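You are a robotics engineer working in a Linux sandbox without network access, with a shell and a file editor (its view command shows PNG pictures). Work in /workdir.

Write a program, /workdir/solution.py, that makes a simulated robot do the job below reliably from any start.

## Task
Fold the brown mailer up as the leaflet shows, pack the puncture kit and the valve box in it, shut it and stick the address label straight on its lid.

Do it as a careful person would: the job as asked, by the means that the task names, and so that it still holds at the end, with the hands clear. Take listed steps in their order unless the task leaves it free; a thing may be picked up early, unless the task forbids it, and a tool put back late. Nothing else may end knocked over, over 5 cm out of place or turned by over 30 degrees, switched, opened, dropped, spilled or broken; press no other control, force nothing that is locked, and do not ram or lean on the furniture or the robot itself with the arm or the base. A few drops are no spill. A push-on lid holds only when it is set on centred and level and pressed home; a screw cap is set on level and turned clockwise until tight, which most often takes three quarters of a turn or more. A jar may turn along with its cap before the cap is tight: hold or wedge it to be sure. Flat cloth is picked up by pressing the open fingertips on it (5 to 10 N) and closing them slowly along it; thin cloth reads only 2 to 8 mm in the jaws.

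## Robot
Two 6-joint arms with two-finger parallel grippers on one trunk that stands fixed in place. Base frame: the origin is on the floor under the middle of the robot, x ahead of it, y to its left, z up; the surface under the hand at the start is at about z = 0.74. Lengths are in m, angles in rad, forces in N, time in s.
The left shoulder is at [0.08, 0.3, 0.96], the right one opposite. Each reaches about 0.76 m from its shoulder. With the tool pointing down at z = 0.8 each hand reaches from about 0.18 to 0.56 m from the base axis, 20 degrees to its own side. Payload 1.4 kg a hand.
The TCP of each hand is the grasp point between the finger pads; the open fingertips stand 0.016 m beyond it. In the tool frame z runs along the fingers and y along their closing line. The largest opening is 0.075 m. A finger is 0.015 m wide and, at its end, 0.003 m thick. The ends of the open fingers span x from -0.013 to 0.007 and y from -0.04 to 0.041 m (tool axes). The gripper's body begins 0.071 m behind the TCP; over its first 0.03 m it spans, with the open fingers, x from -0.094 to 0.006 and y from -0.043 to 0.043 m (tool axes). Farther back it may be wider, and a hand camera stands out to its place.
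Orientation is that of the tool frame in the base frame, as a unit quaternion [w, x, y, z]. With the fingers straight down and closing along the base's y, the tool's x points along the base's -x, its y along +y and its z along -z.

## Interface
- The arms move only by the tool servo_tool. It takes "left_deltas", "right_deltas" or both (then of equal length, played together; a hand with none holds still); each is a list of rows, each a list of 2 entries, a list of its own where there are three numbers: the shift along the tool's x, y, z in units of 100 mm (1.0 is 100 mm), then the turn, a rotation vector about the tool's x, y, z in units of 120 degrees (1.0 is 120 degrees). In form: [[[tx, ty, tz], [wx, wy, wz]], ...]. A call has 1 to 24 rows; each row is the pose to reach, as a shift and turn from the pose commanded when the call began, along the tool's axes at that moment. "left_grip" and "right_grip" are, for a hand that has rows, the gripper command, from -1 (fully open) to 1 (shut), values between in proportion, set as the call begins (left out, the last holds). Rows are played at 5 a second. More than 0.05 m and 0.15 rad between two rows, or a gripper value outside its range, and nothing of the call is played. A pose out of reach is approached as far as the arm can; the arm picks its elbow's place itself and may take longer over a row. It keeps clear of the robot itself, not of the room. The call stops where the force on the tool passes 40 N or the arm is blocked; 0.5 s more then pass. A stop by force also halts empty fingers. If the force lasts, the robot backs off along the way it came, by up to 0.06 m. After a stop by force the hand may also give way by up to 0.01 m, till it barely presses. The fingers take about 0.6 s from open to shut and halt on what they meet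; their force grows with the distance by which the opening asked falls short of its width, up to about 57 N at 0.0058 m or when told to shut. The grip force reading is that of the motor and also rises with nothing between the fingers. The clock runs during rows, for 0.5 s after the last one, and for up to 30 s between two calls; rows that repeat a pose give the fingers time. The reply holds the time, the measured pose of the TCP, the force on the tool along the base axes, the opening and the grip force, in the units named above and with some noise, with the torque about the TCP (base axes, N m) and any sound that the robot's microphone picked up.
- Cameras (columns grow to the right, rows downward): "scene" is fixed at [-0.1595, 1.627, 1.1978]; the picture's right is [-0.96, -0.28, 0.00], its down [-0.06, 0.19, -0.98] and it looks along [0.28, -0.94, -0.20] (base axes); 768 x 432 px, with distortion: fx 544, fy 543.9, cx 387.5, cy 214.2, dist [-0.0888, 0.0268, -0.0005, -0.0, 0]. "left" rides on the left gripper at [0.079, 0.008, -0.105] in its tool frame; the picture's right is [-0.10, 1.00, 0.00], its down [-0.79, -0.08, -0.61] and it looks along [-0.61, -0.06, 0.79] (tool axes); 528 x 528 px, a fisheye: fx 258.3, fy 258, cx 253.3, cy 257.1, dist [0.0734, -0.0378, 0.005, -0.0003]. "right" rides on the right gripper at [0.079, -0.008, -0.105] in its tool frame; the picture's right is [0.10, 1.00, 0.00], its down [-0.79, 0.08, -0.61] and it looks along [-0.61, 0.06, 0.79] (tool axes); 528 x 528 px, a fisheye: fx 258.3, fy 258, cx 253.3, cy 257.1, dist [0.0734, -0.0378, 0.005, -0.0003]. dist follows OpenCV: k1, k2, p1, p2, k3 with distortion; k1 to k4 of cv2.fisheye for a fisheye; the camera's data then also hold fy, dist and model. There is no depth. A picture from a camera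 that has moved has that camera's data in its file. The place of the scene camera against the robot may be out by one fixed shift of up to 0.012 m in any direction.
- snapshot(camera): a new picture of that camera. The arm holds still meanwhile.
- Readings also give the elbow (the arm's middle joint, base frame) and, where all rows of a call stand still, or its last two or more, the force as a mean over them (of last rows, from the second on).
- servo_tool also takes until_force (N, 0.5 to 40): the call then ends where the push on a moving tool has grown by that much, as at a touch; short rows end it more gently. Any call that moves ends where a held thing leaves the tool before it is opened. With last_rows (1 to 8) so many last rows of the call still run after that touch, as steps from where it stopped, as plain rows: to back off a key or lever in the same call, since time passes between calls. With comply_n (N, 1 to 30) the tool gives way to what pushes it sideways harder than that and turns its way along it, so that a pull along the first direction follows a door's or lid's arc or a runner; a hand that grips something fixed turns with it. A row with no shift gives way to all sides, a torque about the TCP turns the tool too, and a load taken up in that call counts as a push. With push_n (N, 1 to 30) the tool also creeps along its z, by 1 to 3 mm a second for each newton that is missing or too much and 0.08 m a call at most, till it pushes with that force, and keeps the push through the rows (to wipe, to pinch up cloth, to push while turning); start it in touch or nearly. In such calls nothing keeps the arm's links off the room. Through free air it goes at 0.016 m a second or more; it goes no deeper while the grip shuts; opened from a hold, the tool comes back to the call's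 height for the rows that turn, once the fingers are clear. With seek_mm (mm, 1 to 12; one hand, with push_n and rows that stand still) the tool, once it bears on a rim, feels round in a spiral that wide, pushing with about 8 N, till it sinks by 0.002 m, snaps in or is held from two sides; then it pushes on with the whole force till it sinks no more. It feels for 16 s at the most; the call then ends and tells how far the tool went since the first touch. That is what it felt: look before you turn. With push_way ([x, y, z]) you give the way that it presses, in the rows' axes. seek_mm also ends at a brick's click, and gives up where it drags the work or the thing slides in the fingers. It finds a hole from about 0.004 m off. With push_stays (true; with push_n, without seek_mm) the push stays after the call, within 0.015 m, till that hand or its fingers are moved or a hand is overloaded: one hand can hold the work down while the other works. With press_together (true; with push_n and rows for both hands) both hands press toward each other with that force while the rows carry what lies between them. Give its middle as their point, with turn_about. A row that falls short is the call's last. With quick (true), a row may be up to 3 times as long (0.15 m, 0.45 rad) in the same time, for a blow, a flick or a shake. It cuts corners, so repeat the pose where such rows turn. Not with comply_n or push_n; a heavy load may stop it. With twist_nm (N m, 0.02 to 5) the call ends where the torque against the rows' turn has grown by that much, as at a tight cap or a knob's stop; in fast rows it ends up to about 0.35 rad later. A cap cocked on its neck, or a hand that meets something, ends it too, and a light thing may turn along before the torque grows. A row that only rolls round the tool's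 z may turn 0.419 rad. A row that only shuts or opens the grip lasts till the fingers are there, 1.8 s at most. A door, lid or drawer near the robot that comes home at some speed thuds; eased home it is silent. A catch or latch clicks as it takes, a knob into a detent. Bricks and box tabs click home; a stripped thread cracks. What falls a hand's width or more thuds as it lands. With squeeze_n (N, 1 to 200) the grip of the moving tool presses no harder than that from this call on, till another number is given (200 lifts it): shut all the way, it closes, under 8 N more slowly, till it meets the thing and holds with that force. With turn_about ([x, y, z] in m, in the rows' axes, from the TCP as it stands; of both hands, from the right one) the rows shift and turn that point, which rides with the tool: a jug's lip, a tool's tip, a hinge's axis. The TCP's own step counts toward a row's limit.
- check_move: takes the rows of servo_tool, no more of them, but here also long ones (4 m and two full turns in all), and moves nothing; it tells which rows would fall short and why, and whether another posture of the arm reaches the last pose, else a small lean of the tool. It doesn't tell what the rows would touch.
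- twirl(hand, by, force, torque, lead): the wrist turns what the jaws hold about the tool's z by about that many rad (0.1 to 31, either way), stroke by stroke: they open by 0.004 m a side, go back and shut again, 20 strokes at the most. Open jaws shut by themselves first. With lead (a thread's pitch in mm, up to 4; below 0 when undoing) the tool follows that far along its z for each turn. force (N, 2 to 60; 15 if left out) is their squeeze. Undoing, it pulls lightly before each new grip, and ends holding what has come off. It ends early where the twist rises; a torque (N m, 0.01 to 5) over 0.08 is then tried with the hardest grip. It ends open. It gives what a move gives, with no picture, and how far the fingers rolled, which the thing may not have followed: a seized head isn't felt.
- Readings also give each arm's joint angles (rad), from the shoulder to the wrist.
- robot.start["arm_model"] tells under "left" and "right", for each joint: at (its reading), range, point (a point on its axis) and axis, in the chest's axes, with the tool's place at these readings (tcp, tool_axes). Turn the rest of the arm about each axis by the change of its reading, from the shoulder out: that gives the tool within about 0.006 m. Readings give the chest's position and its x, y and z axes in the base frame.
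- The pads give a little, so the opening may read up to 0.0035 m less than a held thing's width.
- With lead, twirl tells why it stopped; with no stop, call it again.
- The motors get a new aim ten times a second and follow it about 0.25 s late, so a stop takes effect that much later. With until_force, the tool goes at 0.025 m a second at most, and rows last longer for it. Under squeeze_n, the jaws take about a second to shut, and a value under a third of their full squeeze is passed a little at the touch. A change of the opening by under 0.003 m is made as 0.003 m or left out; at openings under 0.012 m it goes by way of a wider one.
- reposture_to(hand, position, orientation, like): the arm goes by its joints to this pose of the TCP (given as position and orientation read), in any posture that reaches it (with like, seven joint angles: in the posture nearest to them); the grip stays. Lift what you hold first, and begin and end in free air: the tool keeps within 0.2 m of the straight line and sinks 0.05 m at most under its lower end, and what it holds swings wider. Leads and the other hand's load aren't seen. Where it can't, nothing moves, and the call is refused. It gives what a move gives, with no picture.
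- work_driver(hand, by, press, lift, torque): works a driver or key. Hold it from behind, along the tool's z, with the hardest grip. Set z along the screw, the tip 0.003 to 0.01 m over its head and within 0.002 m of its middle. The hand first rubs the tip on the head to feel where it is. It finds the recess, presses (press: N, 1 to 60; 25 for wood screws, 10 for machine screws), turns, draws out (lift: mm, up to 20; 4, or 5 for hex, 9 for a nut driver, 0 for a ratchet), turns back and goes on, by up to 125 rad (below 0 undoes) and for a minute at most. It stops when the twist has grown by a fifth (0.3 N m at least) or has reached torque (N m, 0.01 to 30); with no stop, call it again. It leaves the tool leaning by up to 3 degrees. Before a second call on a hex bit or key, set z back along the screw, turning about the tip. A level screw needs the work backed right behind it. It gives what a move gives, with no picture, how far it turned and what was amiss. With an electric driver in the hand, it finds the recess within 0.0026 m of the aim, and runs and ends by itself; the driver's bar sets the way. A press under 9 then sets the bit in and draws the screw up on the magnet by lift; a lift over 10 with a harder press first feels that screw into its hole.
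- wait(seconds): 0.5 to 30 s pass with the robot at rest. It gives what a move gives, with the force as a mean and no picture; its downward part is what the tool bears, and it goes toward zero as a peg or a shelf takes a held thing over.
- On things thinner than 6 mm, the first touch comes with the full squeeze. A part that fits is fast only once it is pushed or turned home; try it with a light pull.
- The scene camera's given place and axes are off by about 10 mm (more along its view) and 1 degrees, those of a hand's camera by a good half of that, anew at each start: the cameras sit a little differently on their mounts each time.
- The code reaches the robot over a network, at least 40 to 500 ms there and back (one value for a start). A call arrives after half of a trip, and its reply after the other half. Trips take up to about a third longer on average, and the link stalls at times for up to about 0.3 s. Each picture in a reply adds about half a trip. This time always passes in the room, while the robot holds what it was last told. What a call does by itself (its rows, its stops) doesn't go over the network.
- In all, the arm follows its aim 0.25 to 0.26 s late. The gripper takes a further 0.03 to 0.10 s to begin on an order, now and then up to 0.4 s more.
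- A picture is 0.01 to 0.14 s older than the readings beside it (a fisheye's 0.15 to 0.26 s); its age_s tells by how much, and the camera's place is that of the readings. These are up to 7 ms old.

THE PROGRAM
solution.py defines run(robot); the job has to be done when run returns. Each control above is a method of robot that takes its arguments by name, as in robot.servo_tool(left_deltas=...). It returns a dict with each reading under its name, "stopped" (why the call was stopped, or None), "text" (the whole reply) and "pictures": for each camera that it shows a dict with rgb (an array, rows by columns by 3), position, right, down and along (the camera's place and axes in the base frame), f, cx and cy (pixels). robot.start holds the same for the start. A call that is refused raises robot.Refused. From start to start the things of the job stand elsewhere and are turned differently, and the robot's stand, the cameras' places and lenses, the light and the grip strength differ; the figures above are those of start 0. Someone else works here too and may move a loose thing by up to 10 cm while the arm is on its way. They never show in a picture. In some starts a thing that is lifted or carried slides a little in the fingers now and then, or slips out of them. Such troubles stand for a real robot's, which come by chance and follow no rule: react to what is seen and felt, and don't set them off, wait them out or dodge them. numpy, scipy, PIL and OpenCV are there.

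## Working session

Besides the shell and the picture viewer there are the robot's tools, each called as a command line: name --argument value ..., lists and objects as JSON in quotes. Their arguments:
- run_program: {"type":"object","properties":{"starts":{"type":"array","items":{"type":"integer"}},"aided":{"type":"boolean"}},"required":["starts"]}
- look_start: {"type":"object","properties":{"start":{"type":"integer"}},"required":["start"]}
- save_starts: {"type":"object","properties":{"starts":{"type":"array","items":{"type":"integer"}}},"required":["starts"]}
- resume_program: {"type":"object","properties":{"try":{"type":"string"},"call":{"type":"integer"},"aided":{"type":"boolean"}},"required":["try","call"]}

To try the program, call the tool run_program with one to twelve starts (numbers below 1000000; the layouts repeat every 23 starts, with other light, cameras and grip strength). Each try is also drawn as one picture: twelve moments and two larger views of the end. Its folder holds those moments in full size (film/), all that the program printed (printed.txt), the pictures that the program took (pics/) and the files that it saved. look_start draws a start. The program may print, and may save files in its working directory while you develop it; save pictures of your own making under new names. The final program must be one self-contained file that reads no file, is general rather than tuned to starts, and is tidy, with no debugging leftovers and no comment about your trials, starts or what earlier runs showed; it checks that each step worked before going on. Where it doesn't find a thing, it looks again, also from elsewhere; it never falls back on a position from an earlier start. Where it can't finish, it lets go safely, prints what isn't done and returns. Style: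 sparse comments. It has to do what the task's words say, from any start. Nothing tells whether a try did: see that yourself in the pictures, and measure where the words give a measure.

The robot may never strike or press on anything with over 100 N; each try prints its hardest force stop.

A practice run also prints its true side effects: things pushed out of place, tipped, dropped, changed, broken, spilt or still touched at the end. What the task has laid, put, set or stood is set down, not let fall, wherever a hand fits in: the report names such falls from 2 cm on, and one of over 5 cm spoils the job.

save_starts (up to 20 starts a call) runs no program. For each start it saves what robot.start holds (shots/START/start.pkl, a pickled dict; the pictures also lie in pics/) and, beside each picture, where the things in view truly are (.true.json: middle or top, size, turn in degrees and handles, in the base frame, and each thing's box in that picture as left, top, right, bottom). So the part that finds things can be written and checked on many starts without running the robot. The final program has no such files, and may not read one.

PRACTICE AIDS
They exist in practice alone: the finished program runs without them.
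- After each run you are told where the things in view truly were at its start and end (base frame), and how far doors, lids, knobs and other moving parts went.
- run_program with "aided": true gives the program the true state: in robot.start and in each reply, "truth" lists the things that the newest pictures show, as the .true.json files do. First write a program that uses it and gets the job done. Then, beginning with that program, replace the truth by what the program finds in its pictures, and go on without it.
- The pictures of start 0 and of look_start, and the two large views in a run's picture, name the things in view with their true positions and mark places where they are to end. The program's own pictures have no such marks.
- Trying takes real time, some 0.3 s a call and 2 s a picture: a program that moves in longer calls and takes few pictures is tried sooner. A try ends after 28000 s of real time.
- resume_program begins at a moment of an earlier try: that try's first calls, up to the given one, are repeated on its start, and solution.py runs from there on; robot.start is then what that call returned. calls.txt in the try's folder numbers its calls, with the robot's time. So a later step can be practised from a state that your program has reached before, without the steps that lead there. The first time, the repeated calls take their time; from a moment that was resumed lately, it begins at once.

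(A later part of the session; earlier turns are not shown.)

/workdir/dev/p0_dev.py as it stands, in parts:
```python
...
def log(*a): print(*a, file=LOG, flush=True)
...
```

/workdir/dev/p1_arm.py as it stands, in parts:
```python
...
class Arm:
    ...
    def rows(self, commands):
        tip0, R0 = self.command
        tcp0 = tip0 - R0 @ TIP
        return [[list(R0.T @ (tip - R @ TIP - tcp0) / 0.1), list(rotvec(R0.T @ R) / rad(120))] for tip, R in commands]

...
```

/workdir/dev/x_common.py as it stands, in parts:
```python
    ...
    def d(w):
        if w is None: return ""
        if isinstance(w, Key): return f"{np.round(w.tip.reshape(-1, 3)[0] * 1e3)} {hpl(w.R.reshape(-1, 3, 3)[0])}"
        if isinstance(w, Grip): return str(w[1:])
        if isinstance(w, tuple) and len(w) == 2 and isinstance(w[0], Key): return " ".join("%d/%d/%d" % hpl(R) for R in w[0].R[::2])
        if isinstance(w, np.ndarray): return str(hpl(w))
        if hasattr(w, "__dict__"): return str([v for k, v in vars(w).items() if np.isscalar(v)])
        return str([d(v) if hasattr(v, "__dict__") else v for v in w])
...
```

```bash
cd /workdir/dev; sed -n '/^class Prise/,/^class Roll/p' p5_steps.py
```

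```text
class Prise(Step):
    """One fingertip stands on the card while the other, squeezing a flat panel's edge, swings it up till the crease sets."""
    name, hinge, length = "front", 61.5, 55
    spots = [(0.4, 0.04, -55), (0.4, 0.02, -130), (0.38, 0.15, -45), (0.37, 0.14, -145), (0.48, 0.05, 5), (0.48, 0.05, 35),
             (0.48, 0.04, 150), (0.48, 0.04, 178)]

    def __init__(self, state, angle):
        self.angle, self.after = angle, {"front": spring_back(angle)}
        self.rest = max(0, deg(state[2 + INDEX["front"]]))
        ways = sides(-90, (-60, -35, 35, 60), (-10, 0, 10, 20))
        keys = stacked([stacked(self.path(way)[3::2] + self.path(way)[-1:]) for way in ways])
        room = 8 * MM + 2 * from_card(hand_balls(*keys[:3]), [state], with_parts("front"), skip=6).min(-1)
        self.offer(ways, keys, [state] * 5, np.minimum(room, ENOUGH) - 1e-4 * np.abs([way.pitch for way in ways]))

    def path(self, way):
        foot = vec(self.hinge + self.length * np.cos(rad(self.rest)) - 70, CARD)
        key = partial(way.key, lean=2.4, gap=75, finger=-1)
        drop = self.length * np.sin(rad(self.rest))
        keys = [key(foot[0], 13 + drop), key(*foot), key(*foot)._replace(push=wrench(-10 * UP)), key(*foot, push=(0, -28))]
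        keys[-1].push[1] *= 0.75
        for angle in np.linspace(self.rest, self.angle, 7):
            span = vec(self.hinge, 0) + self.length * polar(angle) - foot
            lean = np.arcsin(drop / norm(span)) - np.arctan2(span[1], span[0])
            keys.append(way.key(*foot, deg(lean), np.sqrt(span @ span - drop ** 2), (-6, -28), -1))
        return keys

    def do(self, job, arm, way, seat):
        keys = self.path(way)
        job.approach(arm, keys[0])
        job.follow(arm, keys[1:4], 0.02)
        job.follow(arm, keys[3:4], 0.02, 1, squeeze_n=16, rest=6)
        for part in (keys[4:7], keys[7:9], keys[9:]):
            job.follow(arm, part, 0.01, 1)
        job.follow(arm, [keys[-1]._replace(push=keys[-1].push / 3)], 0.02, -1, squeeze_n=200)
        job.leave(arm)


def finger_skin():
    """Points on a finger, from the end of its gripping face; y runs toward its back."""
    up = np.arange(0, 57, 2.0)
    back, thick = np.interp(up, (0, 22, 36, 56), (5, 16, 27, 56)), np.interp(up, (0, 16, 32, 56), (3, 5.5, 10, 20))
    return np.vstack([np.c_[x, y, -up] for x, share in ((6 + 0 * up, 1), (3 - back / 2, 1), (-back, 0.6)) for y in (0 * up, share * thick)]) * MM


SKIN = finger_skin()


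def spring_back(angle):
    return 0.6 * (angle - 12)


def strain(ease):
    return np.exp(-np.maximum(ease, -0.05) / 0.006)


def easiest_paths(ease, turning):
    """For each tilt at the middle key: the cost of the easiest run of tilts through all keys, and that run."""
    cost, middle = strain(ease), ease.shape[1] // 2
    total, runs = cost[:, middle].copy(), [np.arange(len(ease))]
    for columns in (range(middle), range(ease.shape[1] - 1, middle, -1)):
        so_far, came = 0, []
        for k in columns:
            options = so_far + cost[:, k] + (turning[k].T if k < middle else turning[k - 1])
            came.append(options.argmin(1))
            so_far = options.min(1)
        total += so_far
        runs.reverse()
        for step in came[::-1]:
            runs.append(step[runs[-1]])
    return total, np.transpose(runs)


class Fold(Step):
    """A fingertip pushes a panel round its crease from behind. A route lists (angle, x, y, force), with places on the flat blank."""

    def __init__(self, state, name, touched, routes, seats, press, gap=0.0, dwell=6):
        self.name, self.touched, self.gap, self.dwell, self.angle = name, touched, gap, dwell, routes[0][-1][0]
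        self.angles = np.linspace(deg(state[2 + INDEX[name]]), self.angle, 8)
        self.states = [self.bent(state, angle) for angle in self.angles]
        usable = np.abs(TILTS[:, 2, 1]) > (0.3 if gap else -1)
        turns, self.tilts = TURNS[usable][:, usable], TILTS[usable]
        self.turning = np.where(turns < rad(37), 0.08 * turns, 1e6)
        # Till it yields again, a crease that has been bent before takes less force.
        share = np.minimum((self.angles - self.angles[0] + 16) / (0.54 * abs(self.angles[0]) + 16), 1)
        marks = [[np.interp(self.angles, *np.transpose(route)[[0, k]]) for k in (1, 2, 3)] for route in routes]
        self.routes = [self.follow(np.c_[x, y, share * force]) for x, y, force in marks]
        self.hold, self.after = self.holder(seats, press), {name: max(spring_back(self.angles[-1]) + 5, self.angles[0])}

    def holder(self, seats, press):
        return Press(self.states, seats, press)

    def bent(self, state, angle):
        return bent(state, **{self.name: angle})

    def leading(self, state, lead):
        return 1 + lead

    def touch(self, shape, point, normal):
        """Where the pushing finger's end is when it bears on the card at or beside the point, and by how much it leads the rest."""
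        R = self.tilts
        lower = -np.sign(R[:, 2, 1] + 1e-9)[:, None] * R[..., 1]
        skin = SKIN[:, :1] * R[:, None, :, 0] + SKIN[:, 1:2] * lower[:, None] + SKIN[:, 2:] * R[:, None, :, 2]
        if not self.gap:
            skin = np.concatenate([skin, skin - 2 * SKIN[:, 1:2] * lower[:, None]], 1)
        upper = np.resize(SKIN[:, 2], skin.shape[1]) < -0.02
        end, lead, some = np.tile(point, (len(R), 1)), np.zeros(len(R)), np.arange(len(R))
        for share in (0.8, 0.8, 0.8, 1):
            depth = np.full(skin[some].shape[:2], -0.03)
            for k in map(INDEX.get, self.touched):
                local = (end[some, None] + skin[some] - shape.t[k]) @ shape.R[k]
                depth = np.maximum(depth, np.where(beyond_outline(k, local[..., :2]) < 0, local[..., 2] + CARD / 2 * MM, -1))
            sunk = np.maximum(depth.max(1), -6 * MM)
            end[some] -= sunk[:, None] * normal
            lead[some] = depth[:, ~upper].max(1) - depth[:, upper].max(1)
            lack = np.maximum(TABLE - end[some, 2] - skin[some, :, 2].min(1), 0)
            end[some] += (share * lack / R[some, 2, 2])[:, None] * R[some, :, 2]
            some = some[lack > 0]
        return end, lower, lead

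    def follow(self, marks):
        """For each tilt of the hand: keys that just touch the card, how well they do, and the way in."""
        R, keys, merit, gap = self.tilts, [], [], np.full(len(self.tilts), self.gap)
        for state, (x, y, force) in zip(self.states, marks):
            shape = local_shape(state)
            k = min(map(INDEX.get, self.touched), key=lambda k: beyond_outline(k, vec(x, y) * MM))
            point, normal = shape.at(NAMES[k], x, y), shape.R[k][:, 2]
            end, lower, lead = self.touch(shape, point, normal)
            tip = end - self.gap / 2 * lower - TABLE * UP
            slant = np.minimum(R[..., 2] @ normal, 0)
            push = force * (1 + slant ** 2)[:, None] * unit(normal - slant[:, None] * R[..., 2])
            keys.append(Key(tip, R, gap, np.stack([push, np.cross(self.gap / 2 * lower, push)], 1)))
            centres = hand_balls(tip, R, gap)
            body = card_distance(shape, centres[:, FINGERS:] + TABLE * UP) - RADII[FINGERS:centres.shape[1]]
            overlap = -beyond_outline(k, ((end - shape.t[k]) @ shape.R[k])[:, :2])
            merit.append(np.min([8 * MM + 2 * from_card(centres, [state], self.touched, skip=3), 4 * MM + 2 * body.min(1),
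                                 0.1 * (slant + 0.95), 8 * MM + 3 * overlap,
                                 0.05 + (end - point) @ normal, self.leading(state, lead)], 0))
            if len(keys) == 1:
                away = tip - 0.012 * (R[..., 2] + normal)
                away[:, 2] = np.maximum(away[:, 2], np.minimum(tip[:, 2] + 8 * MM, 0.025))
        sweeps = np.array([self.sweep(keys[k:k + 2], merit[k:k + 2], self.states[k:k + 2]) for k in range(len(keys) - 1)])
        return Key(*(np.swapaxes(a, 0, 1) for a in stacked(keys))), np.transpose(merit), away, sweeps

    def sweep(self, keys, merit, states):
        """For each pair of tilts at two keys: the room that the hand has on its way from one to the other."""
        room, shape = np.full(self.turning.shape, 0.05), local_shape(np.mean(states, 0))
        i, j = np.nonzero((self.turning < 1) & (merit[0][:, None] > 0) & (merit[1] > 0))
        a, b = (hand_balls(*key[:3]) + TABLE * UP for key in keys)
        radii = RADII[:a.shape[1]]
        near = [card_distance(shape, centres, self.touched) - radii for centres in (a, b)]
        pair, ball = np.nonzero((near[0][i] + near[1][j] < norm(a[i] - b[j]) + 0.01) & (norm(a[i] - b[j]) > 0.025))
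        for t in (0.25, 0.5, 0.75):
            distance = card_distance(shape, (1 - t) * a[i[pair], ball] + t * b[j[pair], ball], self.touched) - radii[ball]
            np.minimum.at(room, (i[pair], j[pair]), 8 * MM + 2 * distance)
        return room

    def candidates(self, room, arm, pose):
        found, columns = [], np.arange(len(self.states))
        for keys, merit, away, sweeps in self.routes:
            ease, centres = self.ease(room, arm, keys, pose)
            ease = np.minimum(ease, merit)
            outside = ease_at(room, arm, slack(pick(keys, (slice(None), 0)))._replace(tip=away), pose)[0]
            ease[:, 0] = np.minimum(ease[:, 0], outside + 8 * MM)
            cost, runs = easiest_paths(np.minimum(ease, 0.03), self.turning + strain(sweeps))
            for run in runs[np.argsort(cost)[:8]]:
                least = min(ease[run, columns].min(), sweeps[columns[:-1], run[:-1], run[1:]].min())
                found.append((min(least, ENOUGH) + 0.2 * least - 5e-4 * self.turning[run[1:], run[:-1]].sum() / 0.08,
                              arm, (pick(keys, (run, columns)), away[run[0]]), centres[run, columns]))
        return found

    def do(self, job, arm, way, seat):
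        keys = [pick(way[0], k) for k in range(len(self.states))]
        outside = slack(keys[0])._replace(tip=way[1])
        low = self.gap and keys[0].tip[2] < 0.02
        job.approach(arm, outside)
        if low:
            job.follow(arm, [outside._replace(tip=np.r_[outside.tip[:2], keys[0].tip[2]], push=wrench(-UP))], 0.02)
        job.follow(arm, [keys[0]._replace(push=keys[0].push / 2 - wrench(2 * UP * low))], 0.02)
        job.bear(arm, keys[1:] + keys[-1:])
        job.dwell(self.dwell)
        job.eyes.expect(12, **self.after)
        job.follow(arm, [slack(key) for key, angle in zip(keys, self.angles) if angle > spring_back(self.angles[-1]) - 20][::-1], 0.08)
        job.leave(arm, -0.04 * arm.aim[1][:, 2])


class Front(Fold):
    spots = Prise.spots

    def __init__(self, state, angle):
        routes = [[(0, x, -108, 4), (60, x, -106, 4.5), (angle, x, -103, 5)] for x in (-35, 35)]
        super().__init__(state, "front", with_parts("front"), routes, list(product((-45, -20, 0, 20, 45), (10, 35))), 24, 0.03, 4)

    def leading(self, state, lead):
        """While the wall is low, the finger has to point in under it."""
        return 0.05 * self.tilts[:, 1, 2] + (state[2 + INDEX["front"]] + state[-1] > rad(50))


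class Tilt(Fold):
    """With the back wall held down, the base is swung up: that opens the way to get behind the wall."""
    spots, leading = Prise.spots, Front.leading

    def __init__(self, state, angle):
        routes = [[(0, x, -108, 1.5), (30, x, -106, 1.5), (angle, x, -100, 1.5)] for x in (-35, 35)]
        super().__init__(state, "back", with_parts("front"), routes, list(product((-50, -25, 0, 25, 50), (88, 98))), 20, 0.03, 4)
        self.after["rock"] = self.after["back"]

    def bent(self, state, angle):
        return bent(state, back=angle, rock=angle)


class Flatten(Step):
    """A mailer that has come to rest on its back wall is tipped back onto its base."""
    name, after, need = "rock", {"rock": 0}, 0.008

    def __init__(self, state):
        states = [bent(state, rock=share * deg(state[-1])) for share in (1, 1, 0.5, 0)]
        ways = list(product(product((-50, 0, 50), (0, 25)), TILTS[TILTS[:, 2, 2] < -0.8]))
        shapes = list(map(local_shape, states))
        keys = stacked([stacked([stylus((shape.at("base", *point, off) - TABLE * UP) / MM, R) for shape, off in zip(shapes, (18, 2, 2, 3))])
                        for point, R in ways])
        centres = hand_balls(*keys[:3])
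        room = np.min([from_card(centres[:, k], [s], skip=3) for k, s in enumerate(states)], 0)
        self.offer([pick(keys, k) for k in range(len(ways))], keys, states, 2 * room, 200)

    def do(self, job, arm, way, seat):
        job.approach(arm, pick(way, 0))
        job.follow(arm, [pick(way, k) for k in (1, 2, 3)], 0.03)
        job.leave(arm)


class Back(Fold):
    need, spots = 0.009, Prise.spots

    def __init__(self, state, angle):
        routes = [[(30, s * 90, 168, 1.5), (60, s * 80, 160, 1.5), (95, s * 45, 155, 1.7), (122, s * 15, 124, 3.5), (140, s * 5, 94, 7), (angle, s * 5, 92, 9)]
                  for s in (-1, 1)]
        super().__init__(state, "back", ["back", "lid", "wing_l", "wing_r"], routes, list(product((-125, -112, 112, 125), (-30, -12))), 17, dwell=20)
        # So far over, the ears bear on the side walls and bend back.
        self.after.update(back_ear_l=-25, back_ear_r=-25)


class Ear(Fold):
    """An ear is pushed low down and with the very fingertip, or its wall would bend instead."""
    need = 0.014

    def __init__(self, state, name, angle):
        self.wall = NAMES[PARENT[INDEX[name]]]
        x, y = 123 * (1 if name.endswith("_r") else -1), 75 * (1 if self.wall == "back" else -1)
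        route = [(0, x, y, 1), (80, x, 1.05 * y, 1.3), (angle, x, y, 1.5)]
        super().__init__(state, name, [name], [route], list(product((-45, -20, 0, 20, 45), (-30, 0, 25))), 12, dwell=3)
        self.after[self.wall] = deg(self.states[-1][2 + INDEX[self.wall]])

    def bent(self, state, angle):
        return bent(state, **{self.name: angle, self.wall: deg(state[2 + INDEX[self.wall]]) - 6 * np.sin(rad(min(angle, 90)))})

    def leading(self, state, lead):
        return np.maximum(0.012 + 2 * lead, 0.009 + 0.2 * lead) + 0.04 * np.sin(state[2 + INDEX[self.name]]) ** 4


class Wing(Fold):
    """A lid wing is pushed round while the other hand pinches the tuck flap."""
    spots = [(0.36, 0.03, -92)]

    def __init__(self, state, name, angle):
        s = 1 if name.endswith("_r") else -1
        super().__init__(state, name, [name], [[(0, s * 106, y, 2.5), (angle, s * 108, y, 3)] for y in (190, 205)], [(s * 25, 250), (s * 45, 250)], 6, dwell=8)

    def holder(self, seats, press):
        return Pinch(self.states[:1], "tuck", seats, press, squeeze=30)


class Roll(Step):
```

```bash
cd /workdir/dev; sed -n '/MARK m2 /,/MARK m3 /p;/MARK m5 /,/MARK m6 /p' ../runs/080_start19/log.txt | grep -v "route\|snap\|try" | cut -c1-190
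```

```text
MARK m2 68
PLAN Tilt back 25.4 left 180/20/-45 180/20/-45 180/20/-45 180/20/-45 seat [ 0. 98.  3.] (150, 0, 15)
69 r [16.6 72.1 70.8] e [ 16.6 -25.9  57.8] F [-1. -1.  1.] g 0.0/40 w[-7.  14.4 56.6] 
70 r [ 1.2 97.6 12.7] e [ 1.2 -0.4 -0.3] F [-1. -2.  0.] g 0.0/39  
  fit 0.97 [157] off [-2.6  3.7] 0.1 {}
72 r [ 0.7 97.1 14.1] e [ 0.7 -0.9  1.1] F [2. 1. 1.] g 0.0/39  
73 r [-1.5 92.2  9.2] e [-1.5 -5.8  6.2] F [ 0.  4. 25.] g 0.0/40  
74 l [  39.7 -108.4   23.3] e [ 0.6 -0.4  1. ] F [-1. -0.  1.] g 30.7/0  
  fit 0.94 [155] off [-1.7  5.1] 0.3 {}
76 l [  40.6 -108.5   22.1] e [ 1.5 -0.4 -0.2] F [1. 1. 1.] g 30.7/0  
77 l [  43.4 -108.6   11.5] e [ 4.3 -0.6 -2.7] F [1. 0. 2.] g 30.7/0  
78 l [ 38.2 -99.3  10.7] e [ 3.2 -1.4 -3.6] F [ 3. -1.  2.] g 30.7/0  
79 l [ 36.9 -94.1  46. ] e [ 1.9 -1.6 -3.9] F [ 2. -1. -2.] g 30.7/0  mailer=(475, 29, 752, 170, 10) back=10 front=15 outer_r=1 outer_l=1
    bear 1.7
80 l [ 35.6 -80.1  82.3] e [ 0.6 -0.3 -1.3] F [ 1. -2. -2.] g 30.7/1  mailer=(475, 25, 765, 170, 22) back=21 front=18
    bear 2.3
81 l [ 34.8 -59.9 114.2] e [-0.2  0.2  0.7] F [ 2. -2. -2.] g 30.7/0  mailer=(474, 19, 777, 170, 34) back=34
    bear 2.5
82 l [ 34.8 -36.7 137.9] e [-0.2 -0.2  1.1] F [-1. -2. -2.] g 30.7/0  mailer=(472, 11, 786, 170, 46) back=45
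    bear 2.4
83 l [ 34.3  -7.5 157.3] e [-0.7  1.5  2.6] F [ 1. -2. -2.] g 30.7/0  mailer=(470, 1, 794, 170, 58) back=57
    bear 2.3
84 l [ 34.5  22.5 169.7] e [-0.5  1.1  2.9] F [ 0. -1. -1.] g 30.7/0  mailer=(468, -9, 799, 170, 69) back=68
    bear 1.9
85 l [ 34.7  53.8 172.4] e [-0.3  0.5 -0.1] F [ 3. -3. -0.] g 30.7/0  mailer=(466, -21, 802, 170, 80) back=80 front=16
    bear 1.5
86 l [ 34.8  53.9 172.5] e [-0.2  0.6  0. ] F [ 2. -3.  1.] g 30.7/0  
    bear 1.4
88 l [ 36.4 -79.3  84.6] e [1.4 0.5 1. ] F [ 0. -0.  0.] g 30.7/0  mailer=(474, 20, 776, 170, 34) back=33 front=11
89 l [  49.8 -106.8  107.3] e [ 1.1 -0.4 -3. ] F [-0.  0. -1.] g 30.7/0  mailer=(474, 20, 775, 170, 32) back=32
90 l [ 251.3 -264.6  230.9] e [-1.6  1.3  0.9] F [-0. -0. -1.] g 30.7/0  
91 r [  6.6 104.1  30.2] e [ 1.6 -2.2 -1.5] F [-1. -1. -1.] g 0.0/40  
92 r [ 64.6  13.1 215. ] e [ 0.9 -2.3 -1.5] F [-0. -1. -1.] g 0.0/40  
94 r [138.  403.5 230.4] e [ 0.2 -0.7  0.4] F [-2. -0.  1.] g 0.0/39  
95 l [ 139.5 -140.   163.9] e [  -5.7 -170.8   -0.8] F [-1.  0.  1.] g 30.7/0 w[  2.5 -29.8  40.2] 
96 l [146.2  29.3 162.5] e [ 1.1 -1.6 -2.3] F [ 0. -2.  0.] g 30.7/0  
  amiss set() 0.9528535980148883
  SEEN 0.95 [475.8  34.4 170.3] {'back': 32, 'rock': 33} off [ 1.8 14.4] 0.3 {} clicks 0
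  box puncture kit 0
  box valve box 0
MARK m3 98
MARK m5 143
PLAN Back back 10.8 right -60/40/-45 -60/20/-45 -60/20/-45 -60/20/-45 seat [125. -30.   3.] (60, 0, 30)
144 l [127.  -31.6  11.3] e [ 2.  -1.6 -1.7] F [-1. -1.  1.] g 0.0/44  
145 l [125.  -30.3  12.4] e [-0.  -0.3 -0.6] F [ 0. -1.  1.] g 0.0/43  
  fit 0.96 [165] off [-1.2  2.5] 0.2 {}
147 l [126.1 -31.   11.4] e [ 1.1 -1.  -1.6] F [ 1. -1.  1.] g 0.0/44  
148 l [121.7 -27.9   5.8] e [-3.3  2.1  2.8] F [ 3. -0. 22.] g 0.0/44 w[0.2 1.9 0.2] 
149 r [ 68.9 267.7 151.5] e [-23.1  85.3 121.4] F [-1. -0. -1.] g 0.0/40 w[ 10.6 -30.9 -37.1] 
150 r [ 92.2 181.   29.7] e [ 0.2 -1.4 -0.4] F [ 0. -1.  2.] g 0.0/40  lid=-3 back=12
  fit 0.12 [126] off [-1.2  2.5] 0.2 {'back': (33, 12)}
  fit 0.36 [83] off [  36.8 -112.4] 47.2 {'back': (33, 12)}
152 r [ 92.3 181.   29.6] e [ 0.2 -1.4 -0.5] F [-1.  0.  2.] g 0.0/39  
153 r [ 86.  162.7  37.2] e [-3.9 -3.4  3.5] F [ 1.  1. -1.] g 0.0/40  back=17
154 r [ 78.4 138.1  70. ] e [ -5.7 -10.3   9.8] F [-1.  0. -2.] g 0.0/40 w[-1.9  1.4  0.7] lid=-2 back=20
    bear 1.5
155 r [ 70.4 117.8  84.9] e [-1.7 -2.2  2.4] F [ 0.  1. -0.] g 0.0/39  
    bear 0.1
156 r [55.3 82.5 93.1] e [ 0.6 -1.  -1.6] F [2. 3. 1.] g 0.0/39  
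    bear 0.0
157 r [37.  45.7 85.4] e [ 0.6 -2.2  0.3] F [ 1.  3. -0.] g 0.0/39  
    bear 0.5
158 r [20.5 29.3 56.4] e [ 3.5 -3.1 -2.9] F [2. 2. 2.] g 0.0/39  
    bear 1.1
159 r [15.3 34.5 19.8] e [ 8.9 -2.2 -8.8] F [2. 1. 3.] g 0.0/40 w[ 0.7 -1.6  1. ] 
    bear 2.8
160 r [14.  36.   7.4] e [ 9.   0.9 -9.5] F [2. 2. 1.] g 0.0/40 w[ 1.1 -1.8  0.8] 
    bear 2.3
161 r [10.7 33.7 10.7] e [ 5.7 -1.3 -6.3] F [1. 0. 1.] g 0.0/39  
    bear 0.4
163 r [ 72.9 119.8  79.8] e [ 0.7 -0.2 -2.6] F [-1. -2. -0.] g 0.0/40  
164 r [ 88.5 143.9 109.7] e [ 0.2 -1.2  0.6] F [-1. -1. -0.] g 0.0/40  
165 r [ 88.4 301.  160.9] e [ -44.7 -105.5  -69.1] F [ 2.  0. -0.] g 0.0/39 w[-2.2 26.8 61.3] 
166 r [132.4 405.8 228.3] e [-0.7 -0.7 -1.7] F [ 2. -0. -1.] g 0.0/40  
167 l [137.5 -37.1  29.9] e [-0.6  0.4  1. ] F [-2.  2. -1.] g 0.0/44  mailer=(479, 31, 742, 169, 0)
168 l [118.5 -36.7  82.5] e [ 41.3  -5.5 -58. ] F [ 1. -0. -0.] g 0.0/44 w[-57.7  -8.2 -72.9] 
169 l [ 78.3 -28.8 140.1] e [ 1.1  2.4 -0.4] F [-1.  0.  0.] g 0.0/44  
171 l [ 258.6 -261.5  230.8] e [-1.7 -0.   0.8] F [-0.  0. -1.] g 0.0/44  
172 r [ 73.4 209.2 213.9] e [-29.7 238.7  97.5] F [ 2.  2. -2.] g 0.0/40 w[ -5.1 -18.4 -33. ] 
173 r [102.2 -27.2 114. ] e [-0.9  2.4 -2.4] F [1. 2. 0.] g 0.0/40  
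  amiss set() 0.9538904899135446
  SEEN 0.95 [479.1  33.9 169.1] {'back': 19, 'back_ear_r': 3} off [0.1 2.9] 0.1 {'back_ear_r': (3, 0)} clicks 0
  box puncture kit 0
  box valve box 2.905954075916989
MARK m6 175
```

```bash
cd /workdir/dev; sed -n '/MARK m5 /,/^153/p' ../runs/080_start19/log.txt | grep "route"; sed -n '/MARK m10 /,/^285/p' ../runs/080_start19/log.txt | cut -c1-150; cat vw.py; ls ../runs/080_start19/pics | sed -n 1,400p | grep -E "^(14|15)"
```

```text
   route [0, 1] cost 0.20 tight [125.2   7.3] 
   route [0, 25, 1] cost 2.41 tight [68.1  5.6] 
   route [0, 25, 1] cost 2.41 tight [68.1  5.6] DETOUR
MARK m10 263
PLAN Back back 16.0 right -60/40/-45 -30/0/-45 -30/0/-45 -30/0/-45 seat [125. -12.   3.] (60, 0, 30)
   route [0, 1] cost 0.44 tight [94.8 68.2] 
264 r [131.2 409.4 228.7] e [ 0.1 -0.7 -1.3] F [-3. -1.  1.] g 0.0/39  
   route [0, 20, 1] cost 0.51 tight [115.3   6.3] 
265 l [ 158.5 -157.3  114.3] e [  33.5 -145.3  101.3] F [-1.  0.  1.] g 0.0/44 w[  8.1 -16.5  52.8] 
266 l [124.9 -15.2  12.8] e [-0.1 -3.2 -0.2] F [1. 0. 1.] g 0.0/44  
267 l [123.9 -11.6  13.3] e [-1.1  0.4  0.3] F [ 1. -1.  2.] g 0.0/44  
268 snap left 
  fit 0.95 [161] off [-1.4  3.5] 1.0 {}
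269 l [125.9 -11.1  11.8] e [ 0.9  0.9 -1.2] F [ 1. -1.  1.] g 0.0/44  
270 l [122.5  -9.3   5.9] e [-2.5  2.7  2.9] F [ 2.  0. 21.] g 0.0/44 w[0.4 1.8 0.3] mailer=(479, 33, 742, 168, 0) outer_r=0
   route [0, 25, 1] cost 1.98 tight [68.   3.4] 
   route [0, 25, 1] cost 1.98 tight [68.   3.4] DETOUR
271 r [ 67.7 271.8 146.2] e [-24.   84.9 121.2] F [-2.  0.  0.] g 0.0/40 w[ 10.1 -31.1 -37.2] 
272 r [ 92.5 186.1  23.9] e [ 0.8 -0.7 -1.1] F [ 0. -1.  2.] g 0.0/40  mailer=(479, 33, 741, 168, 0) lid=-2 back=9
273 snap right 
  fit 0.17 [127] off [-1.4  3.5] 1.0 {'back': (28, 9), 'lid': (0, -2)}
  fit 0.26 [67] off [  60.4 -145.8] 35.7 {'back': (28, 9), 'lid': (0, -2)}
274 r [ 92.6 186.2  23.9] e [ 0.9 -0.6 -1.1] F [-1. -1.  2.] g 0.0/39  
275 r [ 88.1 168.9  23.5] e [-1.9 -2.2 -0.2] F [0. 1. 2.] g 0.0/39  back=10
276 r [ 80.6 144.1  64.6] e [-4.  -9.2  8.6] F [-0.  1. -2.] g 0.0/40 w[-1.9  1.5  0.8] mailer=(479, 33, 742, 168, 0) back=17
    bear 1.5
277 r [ 75.7 113.5  85.3] e [-0.1 -3.3  1.4] F [ 0.  0. -2.] g 0.0/40  
    bear 0.2
278 r [57.5 78.4 93.7] e [-0.1 -1.1 -1.7] F [0. 1. 0.] g 0.0/40  
    bear 0.0
279 r [39.7 47.3 87.1] e [ 0.9 -2.  -0.9] F [1. 2. 2.] g 0.0/40  
    bear 0.3
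280 r [22.8 29.4 58.2] e [ 4.1 -3.2 -3.2] F [1. 2. 0.] g 0.0/39  
    bear 1.0
281 r [16.2 33.6 21.3] e [ 9.4 -2.5 -8.3] F [2. 1. 1.] g 0.0/40 w[ 0.8 -1.3  1.1] 
    bear 2.5
282 r [12.8 34.9  6.7] e [  7.8  -0.3 -10.5] F [1. 1. 2.] g 0.0/40 w[ 1.  -1.5  0.8] 
    bear 2.2
283 r [ 9.7 33.8  9. ] e [ 4.7 -1.3 -8.1] F [1. 1. 1.] g 0.0/40  
    bear 0.0
285 r [58.1 80.  92.9] e [ 0.4  0.6 -2.5] F [-1. -2. -1.] g 0.0/39  
# recorded views
exec(open('/workdir/dev/off.py').read())
cv2=S.cv2
_J={}
def jobfor(d):
    if d not in _J:
        n=int(d.split('start')[-1].split('_')[0]); pics={}
        J=job(n%23,False)[0]; C=load(sorted(glob.glob(d+'/cal.pkl')+glob.glob(d+'/m*.pkl'),key=os.path.getmtime)[0])[1]; J.room.table=C.room.table; J.room.blocks={k:b for k,b in C.room.blocks.items() if k in('feeder','leaflet')}; _J[d]=J
    return _J[d]
def rec(f):
    d=pickle.load(open(f,'rb')); J=jobfor(os.path.dirname(f)); arm=J.body.arms[d['side']<0]; w=d['view']; raw=cv2.imdecode(d['png'],1)
    v=S.View(dict(position=w['p'],right=w['R'][:,0],down=w['R'][:,1],along=w['R'][:,2],f=w['f'][0],fy=w['f'][1],cx=w['c'][0],cy=w['c'][1],dist=w['k'],rgb=raw),w.get('white',J.eyes.lens[arm].white))
    for k in ('q','way','gap','load'): setattr(v,k,w[k])
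    v.arm=arm; arm.mount=d['mount']; v.clear&=np.unpackbits(d['clear']).reshape(528,528)
    v.paint(v.clear, v.p + (S.PALM - arm.mount[0]) @ arm.mount[1] @ v.R.T); J.room.set_off(v)
    v.d=d; v.J=J; v.n=int(f[-8:-4]); v.why=d['why']; v.file=f
    return v
def views(run,start,why=None,first=0,last=9999):
    fs=[f for f in sorted(glob.glob(f'/workdir/runs/{run:03d}_start{start}/v_*.pkl')) if first<=int(f[-8:-4])<=last]
    return [rec(f) for f in fs if why is None or pickle.load(open(f,'rb'))['why'] in why]
def sync_near(v,after=True):
    fs=sorted(glob.glob(os.path.dirname(v.file)+'/s_*.pkl')); fs=[f for f in fs if (int(f[-8:-4])>=v.n)==after]
    return pickle.load(open(fs[0 if after else -1],'rb')) if fs else None
def draw(v,state=None,im=None,scale=1):
    im=np.clip(v.rgb[...,::-1],0,255).astype(np.uint8) if im is None else im
    im=cv2.resize(im,None,fx=scale,fy=scale,interpolation=cv2.INTER_CUBIC)
    if state is not None:
        e=S.Shape(state).edges(v)
        for p,b in zip(e.pixels,e.plain): cv2.circle(im,(int(round((p[0]+.5)*scale-.5)),int(round((p[1]+.5)*scale-.5))),1,(0,255,0) if b else (255,64,0),-1)
    im=np.ascontiguousarray(im[::-1,::-1]); cv2.putText(im,f'{v.n}{v.arm.name[0]} {v.why}',(3,16),0,0.55,(0,255,255),2); return im
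def votes(v):
    im=cv2.cvtColor(cv2.resize(np.uint8(127+120*v.votes),(528,528)),cv2.COLOR_GRAY2BGR); im[v.clear==0]=im[v.clear==0]//4+np.uint8(v.rgb[v.clear==0].clip(0,255)*[.7,.7,.7])[:,::-1]; im[v.clear==0,0]=120; return im
def sheet(ims,cols=4,W=390,name='a'):
    ims=[cv2.resize(i,(W,W*i.shape[0]//i.shape[1]),interpolation=cv2.INTER_AREA) for i in ims]
    while len(ims)%cols: ims.append(ims[0]*0)
    cv2.imwrite(f'/workdir/tmp/{name}.png',np.vstack([np.hstack(ims[i:i+cols]) for i in range(0,len(ims),cols)]))
143_right.json
143_right.png
148_left.json
148_left.png
```

```bash
cd /workdir/dev; for f in ../runs/080_start*/log.txt ../runs/079_start*/log.txt; do awk -v f=$(echo $f | cut -d/ -f3) '/^PLAN/{p=$2" "$3} /^MARK/{m=$2} /DETOUR/{sub(/.*cost /,""); if ($1>1.1) print f, m, p, $0}' $f; done | head -50; grep -c DETOUR ../runs/080_start*/log.txt
```

```text
080_start16 m6 Ear front_ear_r 1.89 tight [115.1  13.1] DETOUR
080_start19 m5 Back back 2.41 tight [68.1  5.6] DETOUR
080_start19 m10 Back back 1.98 tight [68.   3.4] DETOUR
080_start19 m13 Back back 1.67 tight [68.   1.5] DETOUR
../runs/080_start0/log.txt:0
../runs/080_start1/log.txt:0
../runs/080_start13/log.txt:0
../runs/080_start14/log.txt:0
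../runs/080_start15/log.txt:0
../runs/080_start16/log.txt:1
../runs/080_start17/log.txt:0
../runs/080_start18/log.txt:0
../runs/080_start19/log.txt:3
../runs/080_start4/log.txt:0
```

```bash
cd /workdir/dev; sed -n '/MARK m15 /,/MARK m16 /p' ../runs/080_start13/log.txt | grep -v "route\|snap\|try" | cut -c1-170 | sed -n '1p;20,75p'
```

```text
MARK m15 398
416 l [-23.5 -62.5  27.9] e [ 1.5 -1.3 -0.4] F [ 0. -0. 12.] g 2.6/25  mailer=(425, 159, 742, -90, 0) front=92 inner_r=3 top_r=3 outer_r=6
417 r [192.5 -10.4   9.9] e [-1.2 -0.6 -0.9] F [-0.  1. -1.] g 0.0/44  
418 r [182.2  -9.4  40.2] e [ 0.7  0.4 -1.2] F [ 4. -1. -1.] g 0.0/44  mailer=(425, 160, 742, -90, 0) inner_r=10 top_r=11 outer_r=14
419 r [158.1  -5.5  72.3] e [-4.   4.4  4.3] F [ 2. -0. -2.] g 10.0/0  mailer=(425, 160, 742, -89, 0) inner_r=9 top_r=10 outer_r=39
420 r [140.4  -6.5  84.4] e [-4.5  3.3  2.9] F [ 1.  0. -3.] g 30.0/0  inner_r=7 top_r=8 outer_r=58
421 r [119.2  -8.2  89. ] e [-4.1  1.6  2.7] F [ 3. -1.  1.] g 50.0/0  outer_r=75
422 r [ 90.5 -11.1  81.4] e [-3.4 -1.3 -0. ] F [ 4. -2.  1.] g 65.9/0  inner_r=11 top_r=12 outer_r=90 front_ear_r=90 back_ear_r=90
423 r [ 72.4 -10.8  72. ] e [-3.8 -1.   0.6] F [ 3. -0.  2.] g 68.8/0  top_r=37 inner_r=14
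424 r [ 64.1 -10.7  60.5] e [-4.3 -0.9 -1.9] F [ 3. -1.  4.] g 65.9/0  top_r=65 inner_r=13
425 r [ 64.8 -11.   42.7] e [ 1.1 -1.1 -3.6] F [ 2. -1.  3.] g 57.7/1  mailer=(425, 160, 741, -89, 0) top_r=68.8 inner_r=48
426 r [ 74.7 -11.9  21.9] e [ 7.3 -2.1 -6.4] F [ 1. -0.  2.] g 47.0/0  outer_r=88 inner_r=83.5 top_r=74.0 back_ear_r=89
427 r [ 76.9 -11.5  17.5] e [ 6.  -1.7 -4.3] F [ 1. -1.  1.] g 35.2/1  mailer=(425, 160, 741, -90, 0) outer_r=89 inner_r=93.1 top_r=74.6 back_ear_r=90
428 r [ 75.6 -12.   16.3] e [ 1.  -2.2 -2.1] F [ 1. -3.  2.] g 26.3/0  inner_r=96.3 top_r=73.8
429 r [ 69.6 -11.1  16.2] e [-5.4 -1.3  2.2] F [-0. -1.  2.] g 29.2/0  inner_r=87.9 outer_r=88 top_r=70.4 back_ear_r=89
430 r [ 76.7 -10.6  15.5] e [ 1.7 -0.8  1.5] F [ 4. -2.  3.] g 8.9/25  mailer=(425, 160, 741, -89, 0) outer_r=90 inner_r=110.8 top_r=69.3 back_ear_r=90
431 r [ 77.3 -10.1  16.6] e [ 0.3 -0.3 -0.4] F [-2.  0.  0.] g 8.9/24  inner_r=111.1 top_r=68.9
432 r [ 77.5 -10.2  16.6] e [ 0.5 -0.4 -0.4] F [-2.  1.  1.] g 8.5/41  inner_r=111.5 top_r=68.5
433 r [ 77.5 -10.2  16.6] e [-1.5 -0.4 -0.4] F [-2.  1.  1.] g 8.5/40  
434 r [ 77.3 -10.4  16.6] e [-1.7 -0.6 -0.4] F [-2.  1. -1.] g 9.2/9  inner_r=113.1 top_r=66.8
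435 r [75.8 -9.4 17.9] e [-3.2  0.4  0.9] F [-1. -0.  4.] g 9.2/9  
436 r [74.1 -8.8 18.5] e [-4.9  1.   5.5] F [-1. -1. 13.] g 9.2/10  
437 r [ 76.6 -10.9  16.3] e [-2.4 -1.1  1.3] F [ 1. -2. -2.] g 9.2/9  
438 r [ 75.2 -10.6  16.6] e [-3.8 -0.8  1.6] F [-1. -0. -1.] g 14.1/0  mailer=(425, 160, 742, -89, 0) inner_r=108.8 top_r=66.0
439 r [ 74.2 -10.5  20.5] e [-4.8 -0.7 -6.5] F [-1.  1. -2.] g 14.1/1  inner_r=108.3 top_r=65.0
440 r [ 75.7 -11.1  20.7] e [-3.3 -1.3 -6.3] F [ 1. -0. -0.] g 9.2/6  mailer=(425, 160, 741, -89, 0) inner_r=113.4 top_r=66.5
   !! stopped in row 3 (right hand): the held thing left the tool; the commanded pose is now the measured one ['stopped in row 3 (right hand): the held thing left the too
441 l [-23.4 -63.1  28. ] e [ 1.6 -1.9 -0.3] F [ 2.  1. 12.] g 2.2/58 w[-0.3 -1.6 -0.1] 
441 r [ 76.4 -11.4  21.5] e [-2.6 -1.6 -5.5] F [-2. -0.  0.] g 9.2/6  mailer=(425, 160, 742, -90, 0)
442 r [ 75.8 -10.8  20.5] e [-3.2 -1.   3.5] F [ 1. -2.  6.] g 9.2/6  mailer=(425, 160, 741, -90, 0)
443 r [74.2 -9.3 16.7] e [-4.8  0.5  3.7] F [-1. -1.  9.] g 9.2/6  
444 r [ 76.8 -11.4  14.1] e [-2.2 -1.6 -0.9] F [-3.  2.  0.] g 9.2/6  mailer=(425, 159, 742, -90, 0) inner_r=113.1 top_r=66.8
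445 r [ 76.6 -11.5  14.1] e [-2.4 -1.7 -0.9] F [-2. -1. -1.] g 14.1/1  mailer=(425, 159, 741, -90, 0) inner_r=110.6 top_r=65.8
446 r [ 74.5 -10.8  20.5] e [-4.5 -1.  -6.5] F [-1.  0. -3.] g 14.4/0  inner_r=109.0 top_r=64.3
447 r [ 76.3 -11.5  20.6] e [-2.7 -1.7 -6.4] F [-3.  2. -3.] g 8.9/14  mailer=(425, 159, 742, -90, 0) inner_r=114.2 top_r=65.7
448 r [ 76.  -10.5  20.3] e [-3.  -0.7  3.3] F [-2.  0.  8.] g 8.9/14  mailer=(425, 159, 741, -90, 0)
449 r [74.1 -8.  24.5] e [-4.9  1.8 11.5] F [ 1. -0.  2.] g 8.5/49  
   !! stopped in row 4 (right hand): the held thing left the tool; the commanded pose is now the measured one ['stopped in row 4 (right hand): the held thing left the too
450 l [-22.9 -62.9  27.6] e [ 2.1 -1.8 -0.6] F [-1.  0. 14.] g 2.2/58 w[-0.1 -1.6 -0.2] 
450 r [74.9 -8.9 20.9] e [-4.1  0.9  7.9] F [-0. -3. 15.] g 8.5/48  
451 r [ 77.4 -10.8  19.3] e [-1.6 -1.   4.3] F [ 4. -3.  0.] g 8.5/49  
452 r [ 75.9 -10.   19.5] e [-3.1 -0.2  4.5] F [ 3. -3.  1.] g 12.2/1  mailer=(425, 160, 741, -90, 0) inner_r=111.6 top_r=64.2
453 r [75.2 -9.4 22.4] e [-3.8  0.4 -4.6] F [ 1. -2. -2.] g 12.6/1  inner_r=111.3 top_r=63.9
454 r [76.7 -9.8 22.6] e [-2.3 -0.  -4.4] F [ 1. -1.  1.] g 8.9/11  inner_r=115.0 top_r=64.8
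455 r [75.9 -9.2 22.3] e [-3.1  0.6  5.3] F [-1.  0. 11.] g 8.9/12  
456 r [74.7 -7.9 22.4] e [-4.3  1.9  9.4] F [-0. -2. 16.] g 9.2/12  inner_r=114.7 top_r=65.1
457 r [77.3 -9.6 21. ] e [-1.7  0.2  6. ] F [ 0. -1.  2.] g 8.9/11  
458 r [74.4 -9.6 20.9] e [-4.6  0.2  5.9] F [ 1. -2.  2.] g 28.1/0  inner_r=100.9 outer_r=89 top_r=61.8
459 r [ 80.4 -13.9  66. ] e [ 1.4 -4.  -9. ] F [ 1.  0. -0.] g 28.1/0  mailer=(425, 159, 742, -90, 0) inner_r=68.4 top_r=42 front_ear_r=89 outer_r=73 back_ear_r=89
460 r [ 498.  -151.2  228. ] e [-1.2  3.2 -2. ] F [-0.  2.  0.] g 27.8/0  outer_r=52
462 l [-25.1 -64.9  25.9] e [-0.1 -3.7 -2.3] F [ 0. -1.  2.] g 2.2/59  mailer=(425, 160, 742, -90, 0)
463 l [-25.6 -64.9  25.6] e [-0.6 -3.7 -2.6] F [-0. -0.  0.] g 40.0/0  mailer=(425, 160, 741, -90, 0) front=81
464 l [-25.7 -61.3  72.8] e [-0.7 -0.7 -0.5] F [ 1.  1. -1.] g 40.0/0  
465 l [-45.5 -79.7 145.3] e [ 21.1 -47.9 -72.6] F [-1.  1. -2.] g 40.0/0 w[  8.5  -1.2 -82.7] 
466 l [-65.8 -32.2 214.8] e [ 0.8 -0.4 -3.2] F [-0. -0. -2.] g 40.0/0  
468 l [-179.6 -145.6  230.9] e [ 1.1 -0.1  0.9] F [ 1.  0. -0.] g 40.0/0  
470 r [307.6 -12.8 206.7] e [301.   69.   50.2] F [ 2. -2. -2.] g 27.8/0 w[-10.6   0.8 -71.2] top_r=41
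```

```bash
cd /workdir/dev; cat > /workdir/tmp/t11.py <<'EOF'
import re,glob,sys
for f in sorted(glob.glob('/workdir/runs/%s_start*/log.txt'%sys.argv[1])):
    st={}; on=False
    for l in open(f):
        if l.startswith('PLAN Roll'):
            on=True; end=l.split()[2][-1]; rows=[]; head=f.split('/')[3]+' '+' '.join(l.split()[2:]); started=False; over=False
        for k,v in re.findall(r' (\w+)=(-?[\d.]+)',l): st[k]=float(v)
        if on:
            m=re.match(r'\d+ (\w) \[ *(\S+) +(\S+) +(\S+?) *\] e .*F \[ *(\S+) +(\S+) +(\S+?)\] g ([\d.]+)/(\d+)',l)
            if m and m[1]==head.split()[3][0]:
                if 56<float(m[8])<60 and not over: over=True; head+=' | front=%d back=%d lid=%d top=%d'%(st.get('front',0),st.get('back',0),st.get('lid',0),st.get('top_'+end,0))
                if over and int(m[9])>=22 and float(m[8])<12: started=True
                if started and float(m[8])<11.5 and int(m[9])<22: rows.append('%d'%(st.get('top_'+end,0)))
            if 'click' in l and 'heard' in l: rows.append('CLICK')
            if '40 N' in l and '!!' in l: rows.append('STOP40')
            if 'SEEN' in l or 'SNAG' in l:
                on=False; print(head,'|',' '.join(rows)[:60])
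EOF
python3 /workdir/tmp/t11.py 080;python3 /workdir/tmp/t11.py 079 | grep inner_r
```

```text
080_start0 inner_r 13.5 right [1, 5, 40] seat [(-25, -88), 1, -45] | front=89 back=90 lid=0 top=91 | 77 79 80 CLICK 80
080_start0 inner_l 0.6 left [-1, -15, 40] seat [(25, -88), -1, 45] | front=91 back=90 lid=0 top=98 | 74 74 76 80 CLICK 81 81
080_start1 inner_r 21.6 right [1, -15, 20] seat [(0, -88), 1, -45] | front=88 back=90 lid=0 top=99 | 78 80 CLICK 80 80
080_start1 inner_l 21.5 left [-1, -5, 30] seat [(0, -88), -1, 45] | front=90 back=89 lid=-1 top=98 | 69 69 69 69 69 69 81 CLICK 81
080_start13 inner_r 21.2 right [1, -15, 30] seat [(-25, -88), 1, -45] | front=92 back=89 lid=0 top=68 | 66 66 66 66 66 66 66 66 66 65 65 64 64 65 65
080_start13 inner_r 20.9 right [1, -5, 30] seat [(0, -88), 1, -45] | 
080_start13 inner_r 21.2 right [1, -15, 30] seat [(-25, -88), 1, -45] | 
080_start13 inner_r 18.5 right [1, 5, 40] seat [(-25, -88), 1, -30] | 
080_start13 inner_r 21.0 right [1, 5, 30] seat [(0, -88), 1, -45] | 
080_start13 inner_r 21.2 right [1, -5, 30] seat [(-25, -88), 1, -45] | 
080_start14 inner_r 21.6 right [1, -15, 20] seat [(0, -88), 1, -45] | front=90 back=86 lid=1 top=99 | 76 77 78 80 CLICK 80 80
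080_start14 inner_l 14.8 left [-1, -5, 30] seat [(0, -88), -1, 45] | front=91 back=88 lid=-1 top=95 | 76 79 80 CLICK 80 80
080_start15 inner_r 16.4 right [1, -15, 20] seat [(0, -88), 1, -45] | front=88 back=89 lid=0 top=98 | 78 80 CLICK 80 80
080_start15 inner_l 21.6 left [-1, 5, 30] seat [(0, -88), -1, 45] | front=90 back=89 lid=-1 top=99 | 69 69 69 69 69 80 CLICK 80 80
080_start16 inner_r 22.6 right [1, -15, 30] seat [(0, -88), 1, -45] | front=89 back=86 lid=0 top=98 | 69 CLICK
080_start16 inner_l 22.2 left [-1, 5, 30] seat [(0, -88), -1, 45] | front=90 back=88 lid=0 top=99 | 79 80 CLICK 80
080_start17 inner_r 21.2 right [1, -15, 30] seat [(-25, -88), 1, -45] | front=90 back=91 lid=0 top=98 | 69 69 69 72 77 80 CLICK 80 80
080_start17 inner_l 21.1 left [-1, 5, 30] seat [(0, -88), -1, 45] | front=91 back=90 lid=0 top=95 | 69 69 69 69 69 69 80 CLICK 80
080_start18 inner_r 18.6 right [1, 5, 30] seat [(0, -88), 1, -45] | front=89 back=84 lid=1 top=89 | 80 CLICK 81 81 81
080_start18 inner_l 15.8 left [-1, 5, 40] seat [(0, -88), -1, 45] | front=91 back=88 lid=0 top=94 | 77 80 CLICK 81 81
080_start4 inner_r 21.2 right [1, -15, 30] seat [(-25, -88), 1, -45] | front=90 back=88 lid=-1 top=91 | CLICK
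080_start4 inner_l 21.9 left [-1, -5, 30] seat [(0, -88), -1, 45] | front=91 back=88 lid=-1 top=95 | CLICK
079_start10 inner_r 21.8 right [1, -5, 30] seat [(-25, -88), 1, -45] | front=89 back=85 lid=1 top=95 | 69 69 69 74 75 77 80 CLICK 81 81
079_start11 inner_r 21.7 right [1, -15, 20] seat [(0, -88), 1, -45] | front=91 back=88 lid=1 top=98 | 69 69 69 75 76 78 80 CLICK 81 81
079_start12 inner_r 18.6 right [1, 5, 30] seat [(0, -88), 1, -45] | front=89 back=84 lid=1 top=90 | 77 80 CLICK 81 81
079_start13 inner_r 21.2 right [1, -15, 30] seat [(-25, -88), 1, -45] | front=91 back=88 lid=1 top=98 | 69 69 69 69 74 81 CLICK 81 81
079_start14 inner_r 21.7 right [1, -15, 20] seat [(0, -88), 1, -45] | front=88 back=86 lid=0 top=98 | 69 69 69 76 77 78 80 CLICK 81 81
079_start2 inner_r 16.7 right [1, 5, 40] seat [(0, -88), 1, -45] | front=88 back=86 lid=0 top=99 | 77 80 CLICK 81 81
079_start4 inner_r 14.4 right [1, -15, 20] seat [(0, -88), 1, -45] | front=90 back=85 lid=1 top=90 | 69 69 69 69 69 69 69 69 STOP40
079_start5 inner_r 21.7 right [1, -15, 20] seat [(0, -88), 1, -45] | front=88 back=84 lid=0 top=88 | 79 80 CLICK 81 81
079_start6 inner_r 20.8 right [1, -5, 30] seat [(-25, -88), 1, -45] | front=90 back=85 lid=1 top=94 | 69 69 69 73 74 76 80 CLICK 81 81
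079_start7 inner_r 19.5 right [1, -5, 40] seat [(0, -88), 1, -45] | front=88 back=85 lid=1 top=91 | 77 80 CLICK 81 81
```

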